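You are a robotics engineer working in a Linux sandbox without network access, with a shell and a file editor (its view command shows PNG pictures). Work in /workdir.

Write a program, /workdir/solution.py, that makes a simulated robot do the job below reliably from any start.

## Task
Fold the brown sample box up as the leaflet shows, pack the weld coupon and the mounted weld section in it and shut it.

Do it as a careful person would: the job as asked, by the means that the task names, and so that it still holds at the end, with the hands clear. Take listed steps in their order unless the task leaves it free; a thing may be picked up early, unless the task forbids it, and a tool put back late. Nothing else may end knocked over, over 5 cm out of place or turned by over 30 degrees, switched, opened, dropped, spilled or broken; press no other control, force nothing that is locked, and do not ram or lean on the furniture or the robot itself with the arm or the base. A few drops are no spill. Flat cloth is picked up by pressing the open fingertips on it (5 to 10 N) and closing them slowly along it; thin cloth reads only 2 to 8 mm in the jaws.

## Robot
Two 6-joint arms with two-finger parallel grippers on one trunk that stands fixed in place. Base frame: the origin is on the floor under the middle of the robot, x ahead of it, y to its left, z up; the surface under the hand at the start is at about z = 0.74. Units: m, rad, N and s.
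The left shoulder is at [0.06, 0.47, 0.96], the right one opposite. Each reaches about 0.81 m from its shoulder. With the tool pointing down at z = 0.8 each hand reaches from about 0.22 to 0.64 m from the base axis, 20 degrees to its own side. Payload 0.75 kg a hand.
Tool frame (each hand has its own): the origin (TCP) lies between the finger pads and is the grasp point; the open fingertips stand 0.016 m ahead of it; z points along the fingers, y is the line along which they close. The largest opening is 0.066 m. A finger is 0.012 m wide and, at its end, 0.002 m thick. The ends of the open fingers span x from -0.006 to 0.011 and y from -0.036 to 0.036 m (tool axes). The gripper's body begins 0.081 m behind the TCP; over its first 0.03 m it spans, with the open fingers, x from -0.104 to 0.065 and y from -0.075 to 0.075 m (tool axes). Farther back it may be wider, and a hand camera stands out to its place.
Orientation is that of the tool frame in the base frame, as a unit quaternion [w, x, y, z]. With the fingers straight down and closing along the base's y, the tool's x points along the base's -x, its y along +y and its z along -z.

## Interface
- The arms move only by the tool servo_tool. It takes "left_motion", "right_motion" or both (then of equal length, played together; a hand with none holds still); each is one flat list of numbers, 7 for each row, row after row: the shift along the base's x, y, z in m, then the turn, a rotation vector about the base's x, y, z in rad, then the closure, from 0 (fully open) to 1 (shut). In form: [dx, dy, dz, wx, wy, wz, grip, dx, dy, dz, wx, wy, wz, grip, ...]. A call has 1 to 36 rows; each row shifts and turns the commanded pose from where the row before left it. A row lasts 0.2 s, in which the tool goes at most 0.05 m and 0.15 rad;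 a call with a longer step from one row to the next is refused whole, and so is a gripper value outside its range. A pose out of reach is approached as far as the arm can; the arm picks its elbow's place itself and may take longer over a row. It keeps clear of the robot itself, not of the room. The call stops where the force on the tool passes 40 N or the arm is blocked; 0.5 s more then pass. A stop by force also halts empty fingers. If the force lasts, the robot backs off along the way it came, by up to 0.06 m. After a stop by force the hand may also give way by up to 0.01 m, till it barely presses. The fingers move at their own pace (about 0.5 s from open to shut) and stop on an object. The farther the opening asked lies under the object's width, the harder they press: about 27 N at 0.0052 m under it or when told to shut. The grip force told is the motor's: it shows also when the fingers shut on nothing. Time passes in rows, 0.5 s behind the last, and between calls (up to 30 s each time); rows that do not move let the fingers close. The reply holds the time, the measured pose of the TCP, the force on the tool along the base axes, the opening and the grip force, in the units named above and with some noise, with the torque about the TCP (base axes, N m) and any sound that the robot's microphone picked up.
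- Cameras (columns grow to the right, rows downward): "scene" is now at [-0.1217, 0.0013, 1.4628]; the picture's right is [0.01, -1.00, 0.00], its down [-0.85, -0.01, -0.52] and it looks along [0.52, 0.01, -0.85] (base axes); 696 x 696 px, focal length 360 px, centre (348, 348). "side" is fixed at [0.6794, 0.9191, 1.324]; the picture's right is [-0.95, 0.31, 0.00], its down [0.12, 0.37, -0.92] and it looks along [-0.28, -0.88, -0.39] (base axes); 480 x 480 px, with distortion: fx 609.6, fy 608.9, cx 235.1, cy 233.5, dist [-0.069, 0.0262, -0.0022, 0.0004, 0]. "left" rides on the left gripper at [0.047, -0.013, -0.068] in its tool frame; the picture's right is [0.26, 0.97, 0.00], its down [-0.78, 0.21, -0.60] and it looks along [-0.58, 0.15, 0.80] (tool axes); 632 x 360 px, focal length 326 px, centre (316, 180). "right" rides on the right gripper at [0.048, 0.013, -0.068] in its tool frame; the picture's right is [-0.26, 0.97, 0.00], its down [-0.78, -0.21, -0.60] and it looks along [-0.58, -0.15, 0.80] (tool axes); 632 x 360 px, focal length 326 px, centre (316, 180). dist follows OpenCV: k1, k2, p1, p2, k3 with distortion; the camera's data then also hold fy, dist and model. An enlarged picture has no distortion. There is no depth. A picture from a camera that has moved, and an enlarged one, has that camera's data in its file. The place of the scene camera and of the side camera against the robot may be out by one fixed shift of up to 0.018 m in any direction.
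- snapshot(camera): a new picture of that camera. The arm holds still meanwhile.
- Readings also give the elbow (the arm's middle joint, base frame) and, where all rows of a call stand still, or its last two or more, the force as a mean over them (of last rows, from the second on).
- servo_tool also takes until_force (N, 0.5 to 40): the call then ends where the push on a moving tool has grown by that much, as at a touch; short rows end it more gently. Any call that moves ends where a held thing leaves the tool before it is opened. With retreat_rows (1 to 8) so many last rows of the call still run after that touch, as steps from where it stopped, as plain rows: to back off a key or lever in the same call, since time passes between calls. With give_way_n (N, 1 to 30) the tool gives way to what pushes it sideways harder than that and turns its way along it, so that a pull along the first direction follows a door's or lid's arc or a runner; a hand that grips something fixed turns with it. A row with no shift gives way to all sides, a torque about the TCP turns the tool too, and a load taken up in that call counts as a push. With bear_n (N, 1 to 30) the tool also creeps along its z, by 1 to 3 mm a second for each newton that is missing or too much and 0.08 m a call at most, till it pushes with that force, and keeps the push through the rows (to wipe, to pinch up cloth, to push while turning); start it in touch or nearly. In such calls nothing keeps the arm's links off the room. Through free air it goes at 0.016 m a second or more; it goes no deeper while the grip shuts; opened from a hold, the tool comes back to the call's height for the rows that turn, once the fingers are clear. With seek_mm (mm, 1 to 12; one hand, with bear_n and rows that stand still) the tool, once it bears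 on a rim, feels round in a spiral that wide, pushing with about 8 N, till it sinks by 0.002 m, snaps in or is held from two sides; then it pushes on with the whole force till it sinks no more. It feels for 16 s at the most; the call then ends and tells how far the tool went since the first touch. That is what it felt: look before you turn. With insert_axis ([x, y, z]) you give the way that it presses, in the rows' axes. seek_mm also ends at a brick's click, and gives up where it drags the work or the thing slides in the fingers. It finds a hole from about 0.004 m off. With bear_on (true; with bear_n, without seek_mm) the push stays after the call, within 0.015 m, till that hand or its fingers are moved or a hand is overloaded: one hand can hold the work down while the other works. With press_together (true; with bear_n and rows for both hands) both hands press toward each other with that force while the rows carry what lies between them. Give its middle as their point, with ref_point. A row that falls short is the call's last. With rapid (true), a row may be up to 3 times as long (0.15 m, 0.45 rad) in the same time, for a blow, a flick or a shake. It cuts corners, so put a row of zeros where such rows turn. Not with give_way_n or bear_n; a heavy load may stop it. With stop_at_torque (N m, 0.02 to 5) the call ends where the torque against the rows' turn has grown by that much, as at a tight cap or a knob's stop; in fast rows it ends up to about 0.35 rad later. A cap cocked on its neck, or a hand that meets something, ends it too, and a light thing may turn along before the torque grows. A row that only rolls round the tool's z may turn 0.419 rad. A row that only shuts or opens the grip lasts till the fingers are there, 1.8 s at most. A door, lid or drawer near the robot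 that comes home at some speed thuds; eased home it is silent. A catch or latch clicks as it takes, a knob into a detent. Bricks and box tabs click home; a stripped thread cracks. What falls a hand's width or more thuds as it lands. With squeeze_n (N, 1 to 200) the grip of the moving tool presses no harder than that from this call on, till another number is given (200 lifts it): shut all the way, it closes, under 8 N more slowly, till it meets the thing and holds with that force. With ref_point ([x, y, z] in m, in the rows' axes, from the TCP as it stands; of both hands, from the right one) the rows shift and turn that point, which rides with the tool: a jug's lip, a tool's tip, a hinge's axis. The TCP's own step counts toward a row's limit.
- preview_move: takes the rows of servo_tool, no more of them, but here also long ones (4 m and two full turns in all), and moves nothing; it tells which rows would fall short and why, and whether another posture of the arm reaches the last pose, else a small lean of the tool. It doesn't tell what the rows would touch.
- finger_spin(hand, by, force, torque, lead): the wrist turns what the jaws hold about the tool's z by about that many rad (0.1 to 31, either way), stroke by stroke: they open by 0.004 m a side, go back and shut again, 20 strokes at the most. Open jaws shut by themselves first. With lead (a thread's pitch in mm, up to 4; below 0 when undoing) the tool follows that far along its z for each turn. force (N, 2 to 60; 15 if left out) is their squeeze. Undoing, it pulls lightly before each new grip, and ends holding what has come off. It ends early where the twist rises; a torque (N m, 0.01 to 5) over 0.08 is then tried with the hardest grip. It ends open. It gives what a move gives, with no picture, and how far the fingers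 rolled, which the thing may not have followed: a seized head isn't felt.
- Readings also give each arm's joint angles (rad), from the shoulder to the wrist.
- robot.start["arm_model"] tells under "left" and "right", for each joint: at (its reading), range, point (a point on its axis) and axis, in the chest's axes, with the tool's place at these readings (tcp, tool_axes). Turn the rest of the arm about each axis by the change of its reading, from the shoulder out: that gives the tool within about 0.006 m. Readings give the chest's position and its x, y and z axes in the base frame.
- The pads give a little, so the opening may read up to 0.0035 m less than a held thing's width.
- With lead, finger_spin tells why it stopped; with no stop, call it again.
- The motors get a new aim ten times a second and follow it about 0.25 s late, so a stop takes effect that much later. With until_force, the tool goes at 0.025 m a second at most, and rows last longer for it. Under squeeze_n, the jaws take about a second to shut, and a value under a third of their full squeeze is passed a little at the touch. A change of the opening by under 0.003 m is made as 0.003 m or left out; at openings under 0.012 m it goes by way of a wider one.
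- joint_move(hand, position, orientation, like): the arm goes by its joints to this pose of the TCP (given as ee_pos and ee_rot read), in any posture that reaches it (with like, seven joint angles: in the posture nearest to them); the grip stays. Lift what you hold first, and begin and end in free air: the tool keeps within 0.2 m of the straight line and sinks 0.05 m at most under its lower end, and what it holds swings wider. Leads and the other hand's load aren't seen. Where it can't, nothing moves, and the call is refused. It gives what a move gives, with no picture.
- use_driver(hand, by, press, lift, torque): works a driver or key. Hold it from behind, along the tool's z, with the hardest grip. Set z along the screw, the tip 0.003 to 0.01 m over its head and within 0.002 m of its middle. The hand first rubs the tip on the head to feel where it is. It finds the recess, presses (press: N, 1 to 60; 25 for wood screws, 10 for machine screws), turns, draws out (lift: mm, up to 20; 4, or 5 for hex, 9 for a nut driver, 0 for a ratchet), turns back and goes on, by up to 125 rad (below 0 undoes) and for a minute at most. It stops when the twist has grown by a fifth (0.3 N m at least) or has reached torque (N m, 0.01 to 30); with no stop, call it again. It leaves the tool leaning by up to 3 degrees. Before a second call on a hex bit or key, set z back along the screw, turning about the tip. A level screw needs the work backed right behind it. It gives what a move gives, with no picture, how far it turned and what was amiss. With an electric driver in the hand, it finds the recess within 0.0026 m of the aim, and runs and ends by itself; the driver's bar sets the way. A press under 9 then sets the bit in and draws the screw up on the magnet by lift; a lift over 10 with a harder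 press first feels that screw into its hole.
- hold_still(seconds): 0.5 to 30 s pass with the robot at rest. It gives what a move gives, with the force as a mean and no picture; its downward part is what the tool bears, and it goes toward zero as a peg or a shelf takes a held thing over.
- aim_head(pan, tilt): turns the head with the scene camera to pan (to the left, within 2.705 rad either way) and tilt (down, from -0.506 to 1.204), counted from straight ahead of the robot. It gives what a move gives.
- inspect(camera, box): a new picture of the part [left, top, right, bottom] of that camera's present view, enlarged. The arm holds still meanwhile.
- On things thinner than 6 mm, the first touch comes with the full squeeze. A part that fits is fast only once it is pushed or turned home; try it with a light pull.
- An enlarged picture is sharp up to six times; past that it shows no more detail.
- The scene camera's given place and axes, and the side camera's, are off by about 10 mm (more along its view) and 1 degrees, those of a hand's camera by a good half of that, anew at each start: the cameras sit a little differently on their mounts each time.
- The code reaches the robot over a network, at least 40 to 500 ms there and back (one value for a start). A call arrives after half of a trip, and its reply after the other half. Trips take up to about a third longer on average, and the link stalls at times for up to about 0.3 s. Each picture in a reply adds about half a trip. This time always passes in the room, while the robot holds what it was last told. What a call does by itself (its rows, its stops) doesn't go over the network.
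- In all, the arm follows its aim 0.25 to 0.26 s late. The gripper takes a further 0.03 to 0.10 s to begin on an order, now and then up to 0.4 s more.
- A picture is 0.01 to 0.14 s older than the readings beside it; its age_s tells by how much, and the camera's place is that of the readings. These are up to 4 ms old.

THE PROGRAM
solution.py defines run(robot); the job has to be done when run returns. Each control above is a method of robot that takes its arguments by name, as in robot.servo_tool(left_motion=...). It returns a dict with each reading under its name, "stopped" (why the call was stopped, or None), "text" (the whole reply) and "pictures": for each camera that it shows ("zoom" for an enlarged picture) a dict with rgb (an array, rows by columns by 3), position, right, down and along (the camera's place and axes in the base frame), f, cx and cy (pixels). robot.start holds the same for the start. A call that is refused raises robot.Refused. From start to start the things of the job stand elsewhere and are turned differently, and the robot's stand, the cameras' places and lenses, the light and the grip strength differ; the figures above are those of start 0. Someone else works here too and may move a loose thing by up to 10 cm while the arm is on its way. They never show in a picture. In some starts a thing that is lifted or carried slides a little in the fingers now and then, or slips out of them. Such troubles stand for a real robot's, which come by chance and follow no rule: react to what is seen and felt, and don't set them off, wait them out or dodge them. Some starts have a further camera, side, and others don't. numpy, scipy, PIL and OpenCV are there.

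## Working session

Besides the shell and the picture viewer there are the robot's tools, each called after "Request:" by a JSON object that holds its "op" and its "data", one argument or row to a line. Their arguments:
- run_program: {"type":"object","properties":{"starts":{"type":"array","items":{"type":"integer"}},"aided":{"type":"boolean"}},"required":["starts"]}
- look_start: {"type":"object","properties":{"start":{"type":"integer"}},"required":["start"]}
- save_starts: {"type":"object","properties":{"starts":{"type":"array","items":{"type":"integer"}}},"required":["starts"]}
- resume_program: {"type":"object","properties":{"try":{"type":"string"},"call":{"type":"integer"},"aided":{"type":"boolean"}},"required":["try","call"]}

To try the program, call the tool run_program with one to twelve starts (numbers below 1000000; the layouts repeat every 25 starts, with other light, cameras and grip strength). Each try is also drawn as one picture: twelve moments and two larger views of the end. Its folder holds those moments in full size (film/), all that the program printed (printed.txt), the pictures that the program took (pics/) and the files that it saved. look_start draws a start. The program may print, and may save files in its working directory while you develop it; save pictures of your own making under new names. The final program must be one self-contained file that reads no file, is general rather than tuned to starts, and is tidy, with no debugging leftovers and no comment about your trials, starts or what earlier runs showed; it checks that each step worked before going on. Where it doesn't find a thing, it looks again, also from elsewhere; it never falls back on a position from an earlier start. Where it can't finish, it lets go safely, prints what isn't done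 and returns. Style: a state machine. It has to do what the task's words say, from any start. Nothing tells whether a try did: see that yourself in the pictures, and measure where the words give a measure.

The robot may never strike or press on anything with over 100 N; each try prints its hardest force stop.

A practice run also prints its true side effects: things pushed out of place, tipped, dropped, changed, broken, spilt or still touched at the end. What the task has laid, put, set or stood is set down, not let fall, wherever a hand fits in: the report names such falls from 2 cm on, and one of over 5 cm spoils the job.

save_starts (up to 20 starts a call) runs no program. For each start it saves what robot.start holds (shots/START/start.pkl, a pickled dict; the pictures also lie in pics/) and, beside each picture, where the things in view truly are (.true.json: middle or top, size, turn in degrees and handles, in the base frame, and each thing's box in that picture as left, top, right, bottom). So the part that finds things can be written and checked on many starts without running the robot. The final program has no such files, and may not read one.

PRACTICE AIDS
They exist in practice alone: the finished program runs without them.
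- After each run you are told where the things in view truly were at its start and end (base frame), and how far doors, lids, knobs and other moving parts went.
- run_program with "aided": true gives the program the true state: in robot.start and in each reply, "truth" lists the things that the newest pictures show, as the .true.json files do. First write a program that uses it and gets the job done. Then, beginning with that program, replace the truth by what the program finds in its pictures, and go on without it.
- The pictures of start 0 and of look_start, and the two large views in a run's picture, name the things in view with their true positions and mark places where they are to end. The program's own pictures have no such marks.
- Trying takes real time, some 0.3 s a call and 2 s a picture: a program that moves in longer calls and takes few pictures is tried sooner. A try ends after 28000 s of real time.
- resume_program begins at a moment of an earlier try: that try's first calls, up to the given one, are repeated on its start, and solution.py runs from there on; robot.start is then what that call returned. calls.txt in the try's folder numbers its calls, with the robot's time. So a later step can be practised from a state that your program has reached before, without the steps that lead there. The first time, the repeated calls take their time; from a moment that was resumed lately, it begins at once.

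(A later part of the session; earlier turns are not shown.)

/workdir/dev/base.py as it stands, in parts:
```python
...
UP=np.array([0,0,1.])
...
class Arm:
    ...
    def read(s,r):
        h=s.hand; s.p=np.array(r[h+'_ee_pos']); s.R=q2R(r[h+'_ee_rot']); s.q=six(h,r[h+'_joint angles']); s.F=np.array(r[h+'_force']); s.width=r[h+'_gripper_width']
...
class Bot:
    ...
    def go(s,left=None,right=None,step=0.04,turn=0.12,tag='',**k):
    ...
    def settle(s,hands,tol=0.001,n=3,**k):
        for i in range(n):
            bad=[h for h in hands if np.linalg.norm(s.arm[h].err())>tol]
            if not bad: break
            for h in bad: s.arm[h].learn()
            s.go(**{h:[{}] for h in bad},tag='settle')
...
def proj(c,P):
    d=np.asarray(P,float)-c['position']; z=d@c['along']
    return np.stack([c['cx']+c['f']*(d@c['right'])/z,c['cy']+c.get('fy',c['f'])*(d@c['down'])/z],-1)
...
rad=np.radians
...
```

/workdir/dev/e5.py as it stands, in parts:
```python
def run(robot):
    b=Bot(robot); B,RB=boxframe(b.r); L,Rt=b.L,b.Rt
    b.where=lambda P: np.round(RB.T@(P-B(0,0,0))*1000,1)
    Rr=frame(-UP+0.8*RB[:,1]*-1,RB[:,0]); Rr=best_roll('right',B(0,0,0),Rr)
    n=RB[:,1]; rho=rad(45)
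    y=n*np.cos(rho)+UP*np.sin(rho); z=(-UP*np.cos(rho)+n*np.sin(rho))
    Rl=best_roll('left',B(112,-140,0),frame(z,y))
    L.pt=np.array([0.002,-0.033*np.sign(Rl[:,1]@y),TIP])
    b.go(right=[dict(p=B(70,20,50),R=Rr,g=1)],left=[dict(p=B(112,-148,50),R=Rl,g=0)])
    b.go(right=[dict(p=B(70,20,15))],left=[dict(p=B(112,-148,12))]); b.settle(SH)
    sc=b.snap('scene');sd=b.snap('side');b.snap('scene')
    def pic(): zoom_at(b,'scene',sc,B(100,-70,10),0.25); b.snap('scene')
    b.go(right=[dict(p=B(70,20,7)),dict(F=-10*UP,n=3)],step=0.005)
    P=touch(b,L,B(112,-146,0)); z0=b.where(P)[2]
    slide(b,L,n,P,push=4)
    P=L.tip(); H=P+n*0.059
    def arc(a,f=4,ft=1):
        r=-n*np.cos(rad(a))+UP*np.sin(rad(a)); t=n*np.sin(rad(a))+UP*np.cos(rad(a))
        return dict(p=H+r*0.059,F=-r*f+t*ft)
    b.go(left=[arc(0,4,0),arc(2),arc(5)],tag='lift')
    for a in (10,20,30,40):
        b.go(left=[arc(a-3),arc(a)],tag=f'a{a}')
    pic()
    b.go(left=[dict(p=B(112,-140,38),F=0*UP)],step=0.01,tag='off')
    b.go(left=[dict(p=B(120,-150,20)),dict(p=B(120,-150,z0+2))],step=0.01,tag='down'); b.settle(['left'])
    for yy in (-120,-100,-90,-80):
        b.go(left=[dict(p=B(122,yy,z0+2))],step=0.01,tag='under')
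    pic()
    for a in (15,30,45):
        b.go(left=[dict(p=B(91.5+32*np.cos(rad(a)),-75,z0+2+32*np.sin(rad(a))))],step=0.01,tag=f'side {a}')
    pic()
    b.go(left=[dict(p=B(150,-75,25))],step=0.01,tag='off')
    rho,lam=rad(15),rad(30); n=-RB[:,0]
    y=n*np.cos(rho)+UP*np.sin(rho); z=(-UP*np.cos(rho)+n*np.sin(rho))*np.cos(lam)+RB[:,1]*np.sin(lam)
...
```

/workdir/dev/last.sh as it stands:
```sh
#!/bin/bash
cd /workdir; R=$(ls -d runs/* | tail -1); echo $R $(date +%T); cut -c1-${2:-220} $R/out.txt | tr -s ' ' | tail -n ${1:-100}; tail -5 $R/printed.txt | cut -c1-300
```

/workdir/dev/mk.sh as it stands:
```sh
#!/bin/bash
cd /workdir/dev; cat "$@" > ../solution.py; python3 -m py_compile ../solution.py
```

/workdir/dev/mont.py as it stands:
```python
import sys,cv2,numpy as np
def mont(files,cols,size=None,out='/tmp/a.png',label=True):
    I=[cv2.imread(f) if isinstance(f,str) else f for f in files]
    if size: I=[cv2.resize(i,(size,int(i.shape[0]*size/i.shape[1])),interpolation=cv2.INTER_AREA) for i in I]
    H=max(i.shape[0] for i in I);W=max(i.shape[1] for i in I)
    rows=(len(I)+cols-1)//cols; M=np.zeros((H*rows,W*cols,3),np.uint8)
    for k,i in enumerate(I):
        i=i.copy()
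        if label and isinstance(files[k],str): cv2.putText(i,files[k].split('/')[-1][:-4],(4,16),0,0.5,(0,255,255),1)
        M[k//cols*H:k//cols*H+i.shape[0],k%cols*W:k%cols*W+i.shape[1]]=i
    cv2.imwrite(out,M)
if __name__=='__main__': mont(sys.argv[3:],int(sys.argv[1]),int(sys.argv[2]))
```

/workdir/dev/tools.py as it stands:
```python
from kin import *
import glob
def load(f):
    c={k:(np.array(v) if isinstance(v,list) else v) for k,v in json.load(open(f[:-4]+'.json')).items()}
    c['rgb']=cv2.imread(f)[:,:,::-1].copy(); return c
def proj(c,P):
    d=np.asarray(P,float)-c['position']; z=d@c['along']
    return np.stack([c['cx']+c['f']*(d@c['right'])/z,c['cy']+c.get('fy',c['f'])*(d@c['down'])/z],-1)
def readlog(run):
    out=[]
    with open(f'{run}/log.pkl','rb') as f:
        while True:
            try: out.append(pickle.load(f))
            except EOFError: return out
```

Request:
{"op": "run_program", "data": {
  "starts": [10],
  "aided": true
}}

```text
start 10: the program ran to its end; ended at 101 s after 65 calls; force stops 0; side effects: none; picture: runs/012_start10/film.png
truly, at the start (base frame, m): brown sample box middle [0.433, -0.084, 0.741], turned 180.0 degrees; weld coupon middle [0.434, 0.28, 0.749], turned 43.0 degrees; brown sample box inside top [0.433, -0.085, 0.743], turned 180.0 degrees; mounted weld section middle [0.581, 0.296, 0.749], turned -99.0 degrees; brown sample box right side middle [0.317, -0.084, 0.741], turned to 0.0 degrees (shut 90.0, open 0.0); brown sample box right back ear middle [0.318, -0.189, 0.741], turned to 0.0 degrees (shut 90.0, open 0.0); brown sample box right front ear middle [0.318, 0.024, 0.741], turned to -0.0 degrees (shut 90.0, open 0.0); brown sample box back wall middle [0.433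, -0.19, 0.741], turned to -0.0 degrees (shut 90.0, open 0.0); brown sample box front wall middle [0.433, 0.022, 0.741], turned to -0.0 degrees (shut 90.0, open 0.0); brown sample box wall top middle [0.433, 0.049, 0.741], turned to -0.0 degrees (shut 90.0, open 0.0); brown sample box inner wall middle [0.433, 0.076, 0.741], turned to 0.0 degrees (shut 90.0, open 0.0); brown sample box right lid wing middle [0.328, -0.293, 0.741], turned to 0.0 degrees (shut 90.0, open 0.0); brown sample box left side middle [0.549, -0.084, 0.741], turned to 0.0 degrees (shut 90.0, open 0.0); brown sample box lid middle [0.433, -0.29, 0.741], turned to 0.0 degrees (shut 90.0, open 0.0); brown sample box left back ear middle [0.549, -0.189, 0.741], turned to 0.0 degrees (shut 90.0, open 0.0); brown sample box left front ear middle [0.549, 0.024, 0.741], turned to -0.0 degrees (shut 90.0, open 0.0)
truly, at the end (base frame, m): brown sample box middle [0.433, -0.084, 0.741], turned -180.0 degrees; weld coupon middle [0.434, 0.28, 0.749], turned 43.0 degrees; brown sample box inside top [0.433, -0.086, 0.743], turned -180.0 degrees; mounted weld section middle [0.581, 0.296, 0.749], turned -99.0 degrees; brown sample box back wall middle [0.434, -0.19, 0.742], turned to 0.0 degrees (shut 90.0, open 0.0); brown sample box right front ear middle [0.318, 0.012, 0.764], turned to 49.9 degrees (shut 90.0, open 0.0); brown sample box right side middle [0.318, -0.085, 0.742], turned to 1.4 degrees (shut 90.0, open 0.0); brown sample box right back ear middle [0.318, -0.19, 0.742], turned to 0.1 degrees (shut 90.0, open 0.0); brown sample box front wall middle [0.433, 0.022, 0.742], turned to 0.0 degrees (shut 90.0, open 0.0); brown sample box lid middle [0.434, -0.29, 0.742], turned to -0.0 degrees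 (shut 90.0, open 0.0); brown sample box left side middle [0.549, -0.084, 0.741], turned to -0.0 degrees (shut 90.0, open 0.0); brown sample box right lid wing middle [0.329, -0.294, 0.742], turned to 0.0 degrees (shut 90.0, open 0.0); brown sample box left back ear middle [0.549, -0.189, 0.742], turned to 0.1 degrees (shut 90.0, open 0.0); brown sample box wall top middle [0.433, 0.049, 0.742], turned to 0.0 degrees (shut 90.0, open 0.0); brown sample box inner wall middle [0.433, 0.076, 0.742], turned to 0.0 degrees (shut 90.0, open 0.0); brown sample box left lid wing middle [0.54, -0.293, 0.742], turned to -0.0 degrees (shut 90.0, open 0.0)
truly, parts that move: brown sample box right side turns from 90 (shut) to 0 (open) degrees: 0 at the start, 0 to 8.7 on the way, 1.4 at the end; brown sample box right back ear turns from 90 (shut) to 0 (open) degrees: 0 at the start, 0 to 0.1 on the way, 0.1 at the end; brown sample box right front ear turns from 90 (shut) to 0 (open) degrees: -0 at the start, -0 to 100.9 on the way, 49.9 at the end; brown sample box back wall turns from 90 (shut) to 0 (open) degrees: -0 at the start, -0 to 0.2 on the way, 0 at the end; brown sample box front wall turns from 90 (shut) to 0 (open) degrees: -0 at the start, -0 to -0 on the way, 0 at the end; brown sample box wall top turns from 90 (shut) to 0 (open) degrees: -0 at the start, -0 to -0 on the way, 0 at the end; brown sample box inner wall turns from 90 (shut) to 0 (open) degrees: 0 at the start, 0 to 0 on the way, 0 at the end; brown sample box right lid wing turns from 90 (shut) to 0 (open) degrees: 0 at the start, 0 to 0 on the way, 0 at the end
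```

```bash
cd /workdir; dev/last.sh | tail -n +12;  R=$(ls -d runs/* | tail -1); python3 dev/mont.py 5 330 $(ls $R/pics/*zoom.png | sort )
```

```text
14 slide l [ 108.3 -143.3 3.3] e[ 0.1 -0.7 1. ] r0.6 F[-2 2 -1] 
15 slide l [ 108.7 -141.6 2.1] e[-0.4 0.4 -0.1] r0.3 F[-2 5 6] 
16 slide l [ 108.5 -140.7 2.1] e[ 0.1 1.1 -0.1] r0.3 F[-3 9 10] 
17 slide l [ 108.5 -139.9 2.1] e[-0.1 1.2 -0.1] r0.4 F[-4 11 10] 
18 slide l [ 108.6 -139.8 2. ] e[-0.1 1.9 -0.2] r0.3 F[-6 12 10] 
19 lift l [ 108.3 -139.5 5.2] e[ 0.3 -0.1 -1.9] r0.2 F[ 2 4 -4] Rfe=3.1 box=(435, -82, 741, 180.0, 0) 
20 a10 l [ 108.1 -139.3 9.9] e[ 0.5 0.3 -2.4] r0.3 F[ 1 4 -4] Rfe=7.7 
21 a20 l [ 108.4 -136.9 20.4] e[ 0.2 0.6 -1.8] r0.3 F[ 0 3 -2] Rfe=18.2 
22 a30 l [ 108.1 -133.1 30.3] e[ 0.5 1.1 -1.2] r0.3 F[-2 8 0] Rfe=28.5 
23 a40 l [ 108. -125.8 40.5] e[ 0.6 -0.2 0.6] r0.2 F[-4 9 2] Rfe=40.8 
26 off l [ 109.5 -139. 38.8] e[ 2.5 -1. 0.8] r0.7 F[ 3 -4 -4] Rfe=16.5 
27 down l [ 119.8 -149.9 6. ] e[ 0.2 -0.1 1.8] r0.1 F[-3 3 3] 
28 settle l [ 119.5 -149.7 3.8] e[ 0.5 -0.3 -0.4] r0.2 F[-2 2 2] 
29 under l [ 119.2 -122.3 2.5] e[ 2.8 2.3 -1.7] r0.6 F[-2 3 2] 
30 under l [ 117.4 -103.3 1.8] e[ 4.6 3.3 -2.4] r0.7 F[-3 6 3] Rfe=27.3 
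31 under l [118. -93. 2.] e[ 4. 3. -2.2] r0.5 F[-2 4 3] Rfe=33.7 
32 under l [116.5 -85.1 1.7] e[ 5.5 5.1 -2.5] r0.7 F[-5 10 7] Rfe=38.5 Rs=0.7 
35 side 15 l [116.1 -83.6 2.5] e[ 6.3 8.6 -10. ] r1.4 F[-1 4 -5] Rfe=45.3 
36 side 30 l [116.9 -84.2 4.6] e[ 2.4 9.2 -15.6] r1.7 F[ 1 1 -10] Rfe=46.8 Rs=5.0 
37 side 45 l [116.4 -84.6 6.9] e[ -2.3 9.6 -19.9] r2.1 F[ -1 3 -11] Rfe=50.4 Rs=8.6 
40 off l [140.1 -78.4 21.7] e[ 9.9 3.4 -3.3] r1.2 F[ 3 -3 -4] Rfe=100.9 Rs=0.1 box=(435, -81, 741, 180.0, 0) 
41 up l [149.6 -75.1 75.8] e[ 0.4 0.1 -4.2] r0.3 F[ 0 1 -4] Rs=1.6 Rfe=50.1 
42 turn l [148.2 -40.3 6.9] e[ 1.8 0.3 -1.1] r1.4 F[ 0 -1 2] 
43 settle l [150.4 -44.8 3.6] e[-0.4 4.8 -4.4] r1.1 F[ 2 -1 -4] 
44 settle l [149.8 -39.9 6.3] e[ 0.2 -0.1 -1.7] r0.2 F[-1 0 -2] 
45 settle l [150.6 -40.9 6.2] e[-0.6 0.9 -1.8] r0.4 F[ 1 1 -4] 
46 under l [112.6 -37.9 21.1] e[-0.6 -2.1 1.1] r0.4 F[ 0 1 -2] 
47 push 100 25 l [100.5 -38.1 28.7] e[-0.5 -1.9 3.7] r0.3 F[-3 3 0] 
48 off l [123.4 -37.6 26.7] e[ 1.6 -2.4 1.7] r0.6 F[ 3 -6 -3] 
49 push 90 25 l [ 90.7 -39.2 26.1] e[-0.7 -0.8 1.1] r0.5 F[-4 5 2] 
50 off l [124. -35.6 26.2] e[ 1. -4.4 1.2] r0.4 F[ 3 -6 -3] 
53 push 80 25 l [ 81. -38.2 26.5] e[-1. -1.8 1.5] r0.1 F[-3 4 2] 
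54 off l [123.6 -36.9 26.7] e[ 1.4 -3.1 1.7] r0.4 F[ 4 -7 -3] 
55 push 70 22 l [ 71. -38.3 23.1] e[-1. -1.7 1.1] r0.3 F[-2 4 1] 
56 off l [124.2 -36.8 27.4] e[ 0.8 -3.2 2.4] r0.5 F[ 3 -6 -4] 
57 push 65 15 l [ 66. -38.4 17.2] e[-1. -1.6 2.2] r0.4 F[-5 5 2] 
58 off l [123.4 -36.8 27. ] e[ 1.6 -3.2 2. ] r0.5 F[ 4 -6 -3] 
61 push 62 9 l [ 63.1 -38.9 10.8] e[-1.1 -1.1 1.8] r0.4 F[-4 5 3] 
62 off l [124.1 -36.5 27.2] e[ 0.9 -3.5 2.2] r0.4 F[ 3 -4 -3] 
63 wait l [124.1 -36.7 28.5] e[ 0.9 -3.3 3.5] r0.5 F[ 2 -4 -3] 
64 wait l [124.1 -36.8 29.6] e[ 0.9 -3.2 4.6] r0.5 F[ 2 -2 -2] 
65 l [150.7 -28.4 77.8] e[-0.7 -1.6 -2.2] r0.8 F[ 0 0 -4] | r [42. 38.4 59.2] e[-2. 1.6 -0.8] r0.7 F[-1 1 -4] box=(433, -84, 741, -180.0, 0) 
```

View /tmp/a.png

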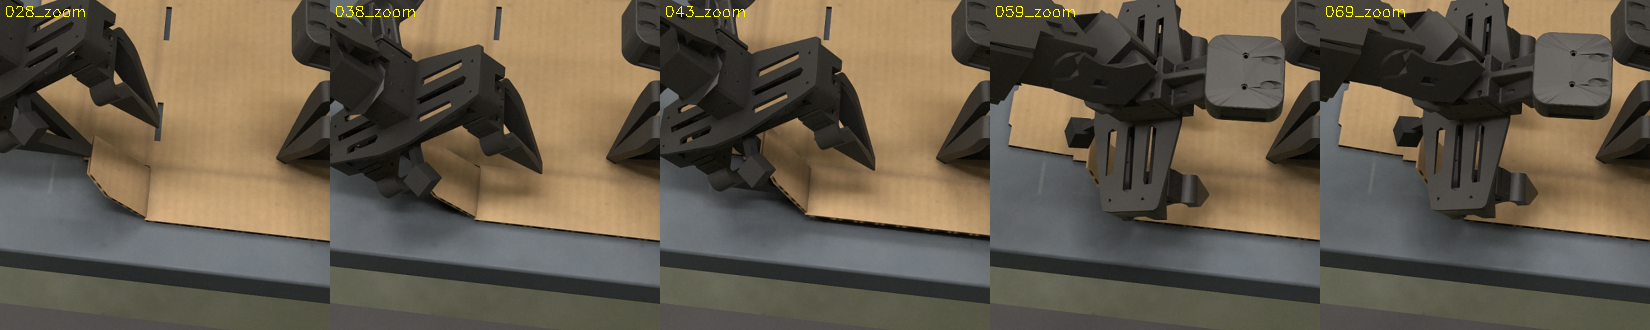

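```bash
cd /workdir/dev; python3 - <<'E'
s=open('e5.py').read()
s=s.replace("B(70,20,","B(50,35,")
a=s.index("    for yy in"); 
s=s[:a]+"""    b.go(left=[dict(p=B(120,-100,z0+3))],step=0.01,tag='under')
    def ear(a,r=35): return dict(p=B(115,-78-r*np.cos(rad(a))-3*np.sin(rad(a)),1.5+r*np.sin(rad(a))-3*np.cos(rad(a))+2))
    def off(): b.go(left=[dict(p=B(115,-120,40))],step=0.02,tag='   off'); b.go(left=[dict(p=B(115,-125,20))],tag='')
    def fold(a,hold=0):
        b.go(left=[ear(x) for x in list(range(30,a,20))+[a]],tag=f'fold {a}')
        if hold: b.go(left=[dict(n=hold)],tag='hold')
        b.go(left=[ear(x) for x in range(a,20,-20)],tag='   off')
    fold(70);fold(70);fold(70,35);fold(100);fold(100);fold(130);fold(130);fold(150);fold(150,35)
    b.go(left=[dict(n=35)],tag='wait')
    fold(170);pic()
    b.go(left=[ear(x) for x in range(30,180,20)]+[dict(F=-8*UP,n=3)],tag=f'fold press'); pic()
    b.go(left=[dict(F=0*UP)]+[ear(x) for x in range(170,20,-20)],tag='   off')
    for i in range(4): b.go(left=[dict(n=35)],tag='wait')
    b.go(left=[dict(p=B(124,-100,z0+3)),dict(p=B(124,-80,z0+1))],step=0.01,tag='root'); b.settle(['left'],n=1)
    for k in range(1,6):
        b.go(left=[dict(p=B(124,-80+k*2,z0+1+k),F=UP*k*1.5+n*3,n=2)],tag=f'side {k}')
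    pic()
"""
open('e6.py','w').write(s)
E
./mk.sh kin.py base.py e6.py
```

```text
(no output)
```

Request:
{"op": "run_program", "data": {
  "starts": [10],
  "aided": true
}}

```text
start 10: the program ran to its end; ended at 151 s after 73 calls; force stops 0; side effects: sample box is still touched; sample box right side is still touched; sample box right front ear is still touched; picture: runs/013_start10/film.png
truly, at the start (base frame, m): brown sample box middle [0.433, -0.084, 0.741], turned 180.0 degrees; weld coupon middle [0.434, 0.28, 0.749], turned 43.0 degrees; brown sample box inside top [0.433, -0.085, 0.743], turned 180.0 degrees; mounted weld section middle [0.581, 0.296, 0.749], turned -99.0 degrees; brown sample box right side middle [0.317, -0.084, 0.741], turned to 0.0 degrees (shut 90.0, open 0.0); brown sample box right back ear middle [0.318, -0.189, 0.741], turned to 0.0 degrees (shut 90.0, open 0.0); brown sample box right front ear middle [0.318, 0.024, 0.741], turned to -0.0 degrees (shut 90.0, open 0.0); brown sample box back wall middle [0.433, -0.19, 0.741], turned to -0.0 degrees (shut 90.0, open 0.0); brown sample box front wall middle [0.433, 0.022, 0.741], turned to -0.0 degrees (shut 90.0, open 0.0); brown sample box wall top middle [0.433, 0.049, 0.741], turned to -0.0 degrees (shut 90.0, open 0.0); brown sample box inner wall middle [0.433, 0.076, 0.741], turned to 0.0 degrees (shut 90.0, open 0.0); brown sample box right lid wing middle [0.328, -0.293, 0.741], turned to 0.0 degrees (shut 90.0, open 0.0); brown sample box left side middle [0.549, -0.084, 0.741], turned to 0.0 degrees (shut 90.0, open 0.0); brown sample box lid middle [0.433, -0.29, 0.741], turned to 0.0 degrees (shut 90.0, open 0.0); brown sample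 box left back ear middle [0.549, -0.189, 0.741], turned to 0.0 degrees (shut 90.0, open 0.0); brown sample box left front ear middle [0.549, 0.024, 0.741], turned to -0.0 degrees (shut 90.0, open 0.0)
truly, at the end (base frame, m): brown sample box middle [0.439, -0.087, 0.742], turned -178.0 degrees; weld coupon middle [0.434, 0.28, 0.749], turned 43.0 degrees; brown sample box inside top [0.439, -0.088, 0.743], turned -178.0 degrees; mounted weld section middle [0.581, 0.296, 0.749], turned -99.0 degrees; brown sample box right front ear middle [0.328, -0.024, 0.773], turned to 114.2 degrees (shut 90.0, open 0.0); brown sample box right side middle [0.324, -0.09, 0.747], turned to 13.0 degrees (shut 90.0, open 0.0); brown sample box right back ear middle [0.327, -0.195, 0.747], turned to 0.2 degrees (shut 90.0, open 0.0); brown sample box back wall middle [0.442, -0.192, 0.741], turned to 0.3 degrees (shut 90.0, open 0.0); brown sample box front wall middle [0.435, 0.019, 0.742], turned to 0.0 degrees (shut 90.0, open 0.0); brown sample box wall top middle [0.435, 0.046, 0.742], turned to -0.0 degrees (shut 90.0, open 0.0); brown sample box inner wall middle [0.434, 0.073, 0.742], turned to -0.0 degrees (shut 90.0, open 0.0); brown sample box lid middle [0.445, -0.293, 0.742], turned to -0.1 degrees (shut 90.0, open 0.0); brown sample box right lid wing middle [0.339, -0.299, 0.742], turned to 0.0 degrees (shut 90.0, open 0.0); brown sample box left side middle [0.554, -0.083, 0.742], turned to 0.0 degrees (shut 90.0, open 0.0); brown sample box left back ear middle [0.557, -0.188, 0.742], turned to 0.2 degrees (shut 90.0, open 0.0); brown sample box left front ear middle [0.551, 0.024, 0.742], turned to -0.0 degrees (shut 90.0, open 0.0)
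truly, parts that move: brown sample box right side turns from 90 (shut) to 0 (open) degrees: 0 at the start, 0 to 13 on the way, 13 at the end; brown sample box right back ear turns from 90 (shut) to 0 (open) degrees: 0 at the start, 0 to 0.2 on the way, 0.2 at the end; brown sample box right front ear turns from 90 (shut) to 0 (open) degrees: -0 at the start, -0.1 to 172 on the way, 114.2 at the end; brown sample box back wall turns from 90 (shut) to 0 (open) degrees: -0 at the start, -0 to 0.3 on the way, 0.3 at the end; brown sample box front wall turns from 90 (shut) to 0 (open) degrees: -0 at the start, -0 to -0 on the way, 0 at the end; brown sample box wall top turns from 90 (shut) to 0 (open) degrees: -0 at the start, -0 to -0 on the way, -0 at the end; brown sample box inner wall turns from 90 (shut) to 0 (open) degrees: 0 at the start, 0 to 0 on the way, -0 at the end; brown sample box right lid wing turns from 90 (shut) to 0 (open) degrees: 0 at the start, 0 to 0 on the way, 0 at the end
```

```bash
cd /workdir; dev/last.sh | tail -n +20
```

```text
22 a30 l [ 111.9 -131.2 28.6] e[ 0.4 1.9 -2.9] r0.5 F[-3 9 0] Rfe=26.9 
23 a40 l [ 112. -123.8 39.6] e[ 0.3 0.5 -0.3] r0.2 F[-2 8 3] Rfe=40.0 
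26 off l [ 110.1 -137.5 38.7] e[ 1.9 -2.5 0.7] r0.7 F[ 3 -4 -4] Rfe=16.2 
27 down l [ 119. -148.9 6.3] e[ 1. -1.1 2.2] r0.4 F[-2 3 2] 
28 settle l [ 117.3 -150.3 4.5] e[2.7 0.3 0.4] r0.5 F[0 1 2] 
29 settle l [ 121.1 -150.3 3.9] e[-1.1 0.3 -0.2] r0.4 F[1 0 2] 
30 settle l [ 120.2 -150.9 2.7] e[-0.2 0.9 -1.4] r0.6 F[0 1 0] 
31 under l [ 119.7 -103.6 2. ] e[ 0.3 3.6 -3.1] r0.6 F[-3 4 3] Rfe=25.8 
32 fold 70 l [114.3 -96.3 29. ] e[ 0.7 3.5 -6.4] r1.0 F[-1 1 -5] Rfe=60.1 Rs=1.1 
33 off l [ 114.2 -109.2 17.2] e[ 0.8 -0.7 -1.2] r0.3 F[ 0 -1 2] Rfe=33.4 box=(435, -84, 741, 180.0, 0) 
34 fold 70 l [114. -95.2 28.7] e[ 1. 2.4 -6.7] r0.7 F[ 2 0 -3] Rfe=61.7 
35 off l [ 115.6 -109.2 18.2] e[-0.6 -0.6 -0.2] r0.1 F[ 1 -1 1] Rfe=34.1 
36 fold 70 l [114.5 -95.6 28.8] e[ 0.5 2.8 -6.6] r0.7 F[-1 0 -4] Rfe=60.9 
37 hold l [114.9 -93.4 31.9] e[ 0.1 0.6 -3.5] r0.3 F[ 0 0 -3] Rfe=66.8 
38 off l [ 115.9 -108.6 17.3] e[-0.9 -1.2 -1.1] r0.3 F[1 0 1] Rfe=36.7 
39 fold 100 l [113.6 -77.8 33.2] e[ 1.4 2.9 -5.3] r0.7 F[-2 5 2] Rfe=95.1 
40 off l [ 115.6 -107.1 21. ] e[-0.6 0.4 -2.7] r0.3 F[ 0 -2 1] Rfe=47.5 
41 fold 100 l [113.9 -77.7 33.6] e[ 1.1 2.8 -4.8] r0.6 F[-3 6 2] Rfe=95.3 
42 off l [ 115.6 -106.5 21.6] e[-0.6 -0.3 -2.1] r0.3 F[ 1 -2 2] Rfe=49.9 
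43 fold 130 l [113.8 -60.9 27.8] e[ 1.2 3.1 -4.4] r0.7 F[-3 5 2] Rfe=127.0 Rs=0.2 
44 off l [ 115.7 -109.5 16.4] e[-0.7 -0.3 -2. ] r0.1 F[0 0 3] Rfe=64.5 
45 fold 130 l [113.2 -60.3 27.5] e[ 1.8 2.5 -4.7] r0.5 F[-4 6 2] Rfe=128.2 
46 off l [ 115.6 -108.5 17.5] e[-0.6 -1.3 -0.9] r0.3 F[ 0 -2 2] Rfe=68.2 
47 fold 150 l [114. -52.3 19.3] e[ 1. 3.1 -4.3] r0.6 F[-3 5 2] Rfe=149.6 
48 off l [ 115.4 -108.4 17.9] e[-0.4 -1.4 -0.5] r0.3 F[ 0 -1 1] Rfe=77.2 
49 fold 150 l [114. -52. 20.] e[ 1. 2.8 -3.6] r0.6 F[-2 6 3] Rfe=148.5 
50 hold l [113.9 -49.7 22.4] e[ 1.1 0.5 -1.2] r0.2 F[ 0 1 -1] Rfe=147.3 
51 off l [ 116.3 -109. 17.9] e[-1.3 -0.8 -0.5] r0.1 F[ 0 -1 2] Rfe=87.0 
52 wait l [ 117. -110.6 16.8] e[-2. 0.8 -1.6] r0.3 F[ 0 -1 1] 
53 fold 170 l [114. -47. 8.8] e[ 1. 2.9 -3.8] r0.6 F[-2 4 3] Rfe=171.4 
54 off l [ 115. -109.6 18. ] e[-0. -0.2 -0.4] r0.2 F[0 0 1] Rfe=93.5 
57 fold press l [114.2 -47.7 7.5] e[ 0.8 3.6 -5.1] r0.8 F[-4 8 14] Rfe=172.0 
60 off l [ 115.9 -108.6 17.9] e[-0.9 -1.2 -0.5] r0.2 F[ 0 -2 2] Rfe=99.4 
61 wait l [ 116.8 -110.6 16.9] e[-1.8 0.8 -1.5] r0.2 F[ 0 -2 -1] 
62 wait l [ 116.2 -110.6 17.9] e[-1.2 0.8 -0.5] r0.2 F[ 1 -1 -1] 
63 wait l [ 114.8 -109.9 19.4] e[0.2 0. 1. ] r0.3 F[ 0 0 -1] box=(435, -83, 741, 180.0, 0) 
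64 wait l [ 113.9 -109.7 19.9] e[ 1.1 -0.1 1.5] r0.4 F[-1 -1 0] 
65 root l [119. -84.9 1.7] e[ 5. 4.9 -1.4] r1.1 F[-2 5 4] 
66 settle l [124.7 -79.4 1.5] e[-0.7 -0.6 -1.6] r0.4 F[-2 5 2] 
67 side 1 l [125.3 -78.6 2. ] e[-1.3 0.6 -2.1] r0.5 F[-2 9 -2] Rfe=100.7 Rs=1.5 
68 side 2 l [124.8 -77.1 3.2] e[-0.8 1.1 -1.9] r0.5 F[-5 12 -1] Rfe=110.2 Rs=3.8 box=(436, -84, 741, -180.0, 0) 
69 side 3 l [124.5 -75.1 4.7] e[-0.5 1.1 -1.4] r0.6 F[-4 12 -4] Rfe=113.0 Rs=6.6 box=(437, -85, 741, -179.0, 0) 
70 side 4 l [123.9 -73.1 6.3] e[ 0.1 1.1 -0.8] r0.6 F[-5 13 -4] Rs=10.0 box=(438, -86, 741, -179.0, 0) 
71 side 5 l [123.3 -71.6 7.6] e[ 0.7 1.6 -0.5] r0.7 F[-4 15 -6] Rfe=113.9 Rs=12.8 box=(439, -87, 742, -178.0, 0) 
```

```bash
cd /workdir/dev
python3 - <<'E'
from tools import *
ims=[]
for s in range(25):
    c=load(f'../shots/{s}/pics/000_scene.png')
    X,Y=np.meshgrid(np.arange(1.0,0.05,-0.0035),np.arange(0.6,-0.75,-0.0035),indexing='ij')
    u=proj(c,np.stack([X,Y,X*0+0.74],-1)).astype(np.float32)
    I=cv2.remap(c['rgb'],u[...,0],u[...,1],cv2.INTER_LINEAR)[:,:,::-1].copy()
    px=lambda x,y:(int((0.6-y)/0.0035),int((1.0-x)/0.0035))
    cv2.line(I,px(0.185,0.6),px(0.185,-0.75),(0,255,255),1)
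    for y in(0.47,-0.47): cv2.circle(I,px(0.06,y),int(0.6/0.0035),(0,0,255),1)
    cv2.drawMarker(I,px(0.42,0),(255,0,255),0,10,1)
    cv2.putText(I,str(s),(5,25),0,0.9,(0,0,255),2); ims.append(I)
cv2.imwrite('/tmp/a.png',np.vstack([np.hstack(ims[j*5:j*5+5]) for j in range(5)]))
E
```

```text
(no output)
```

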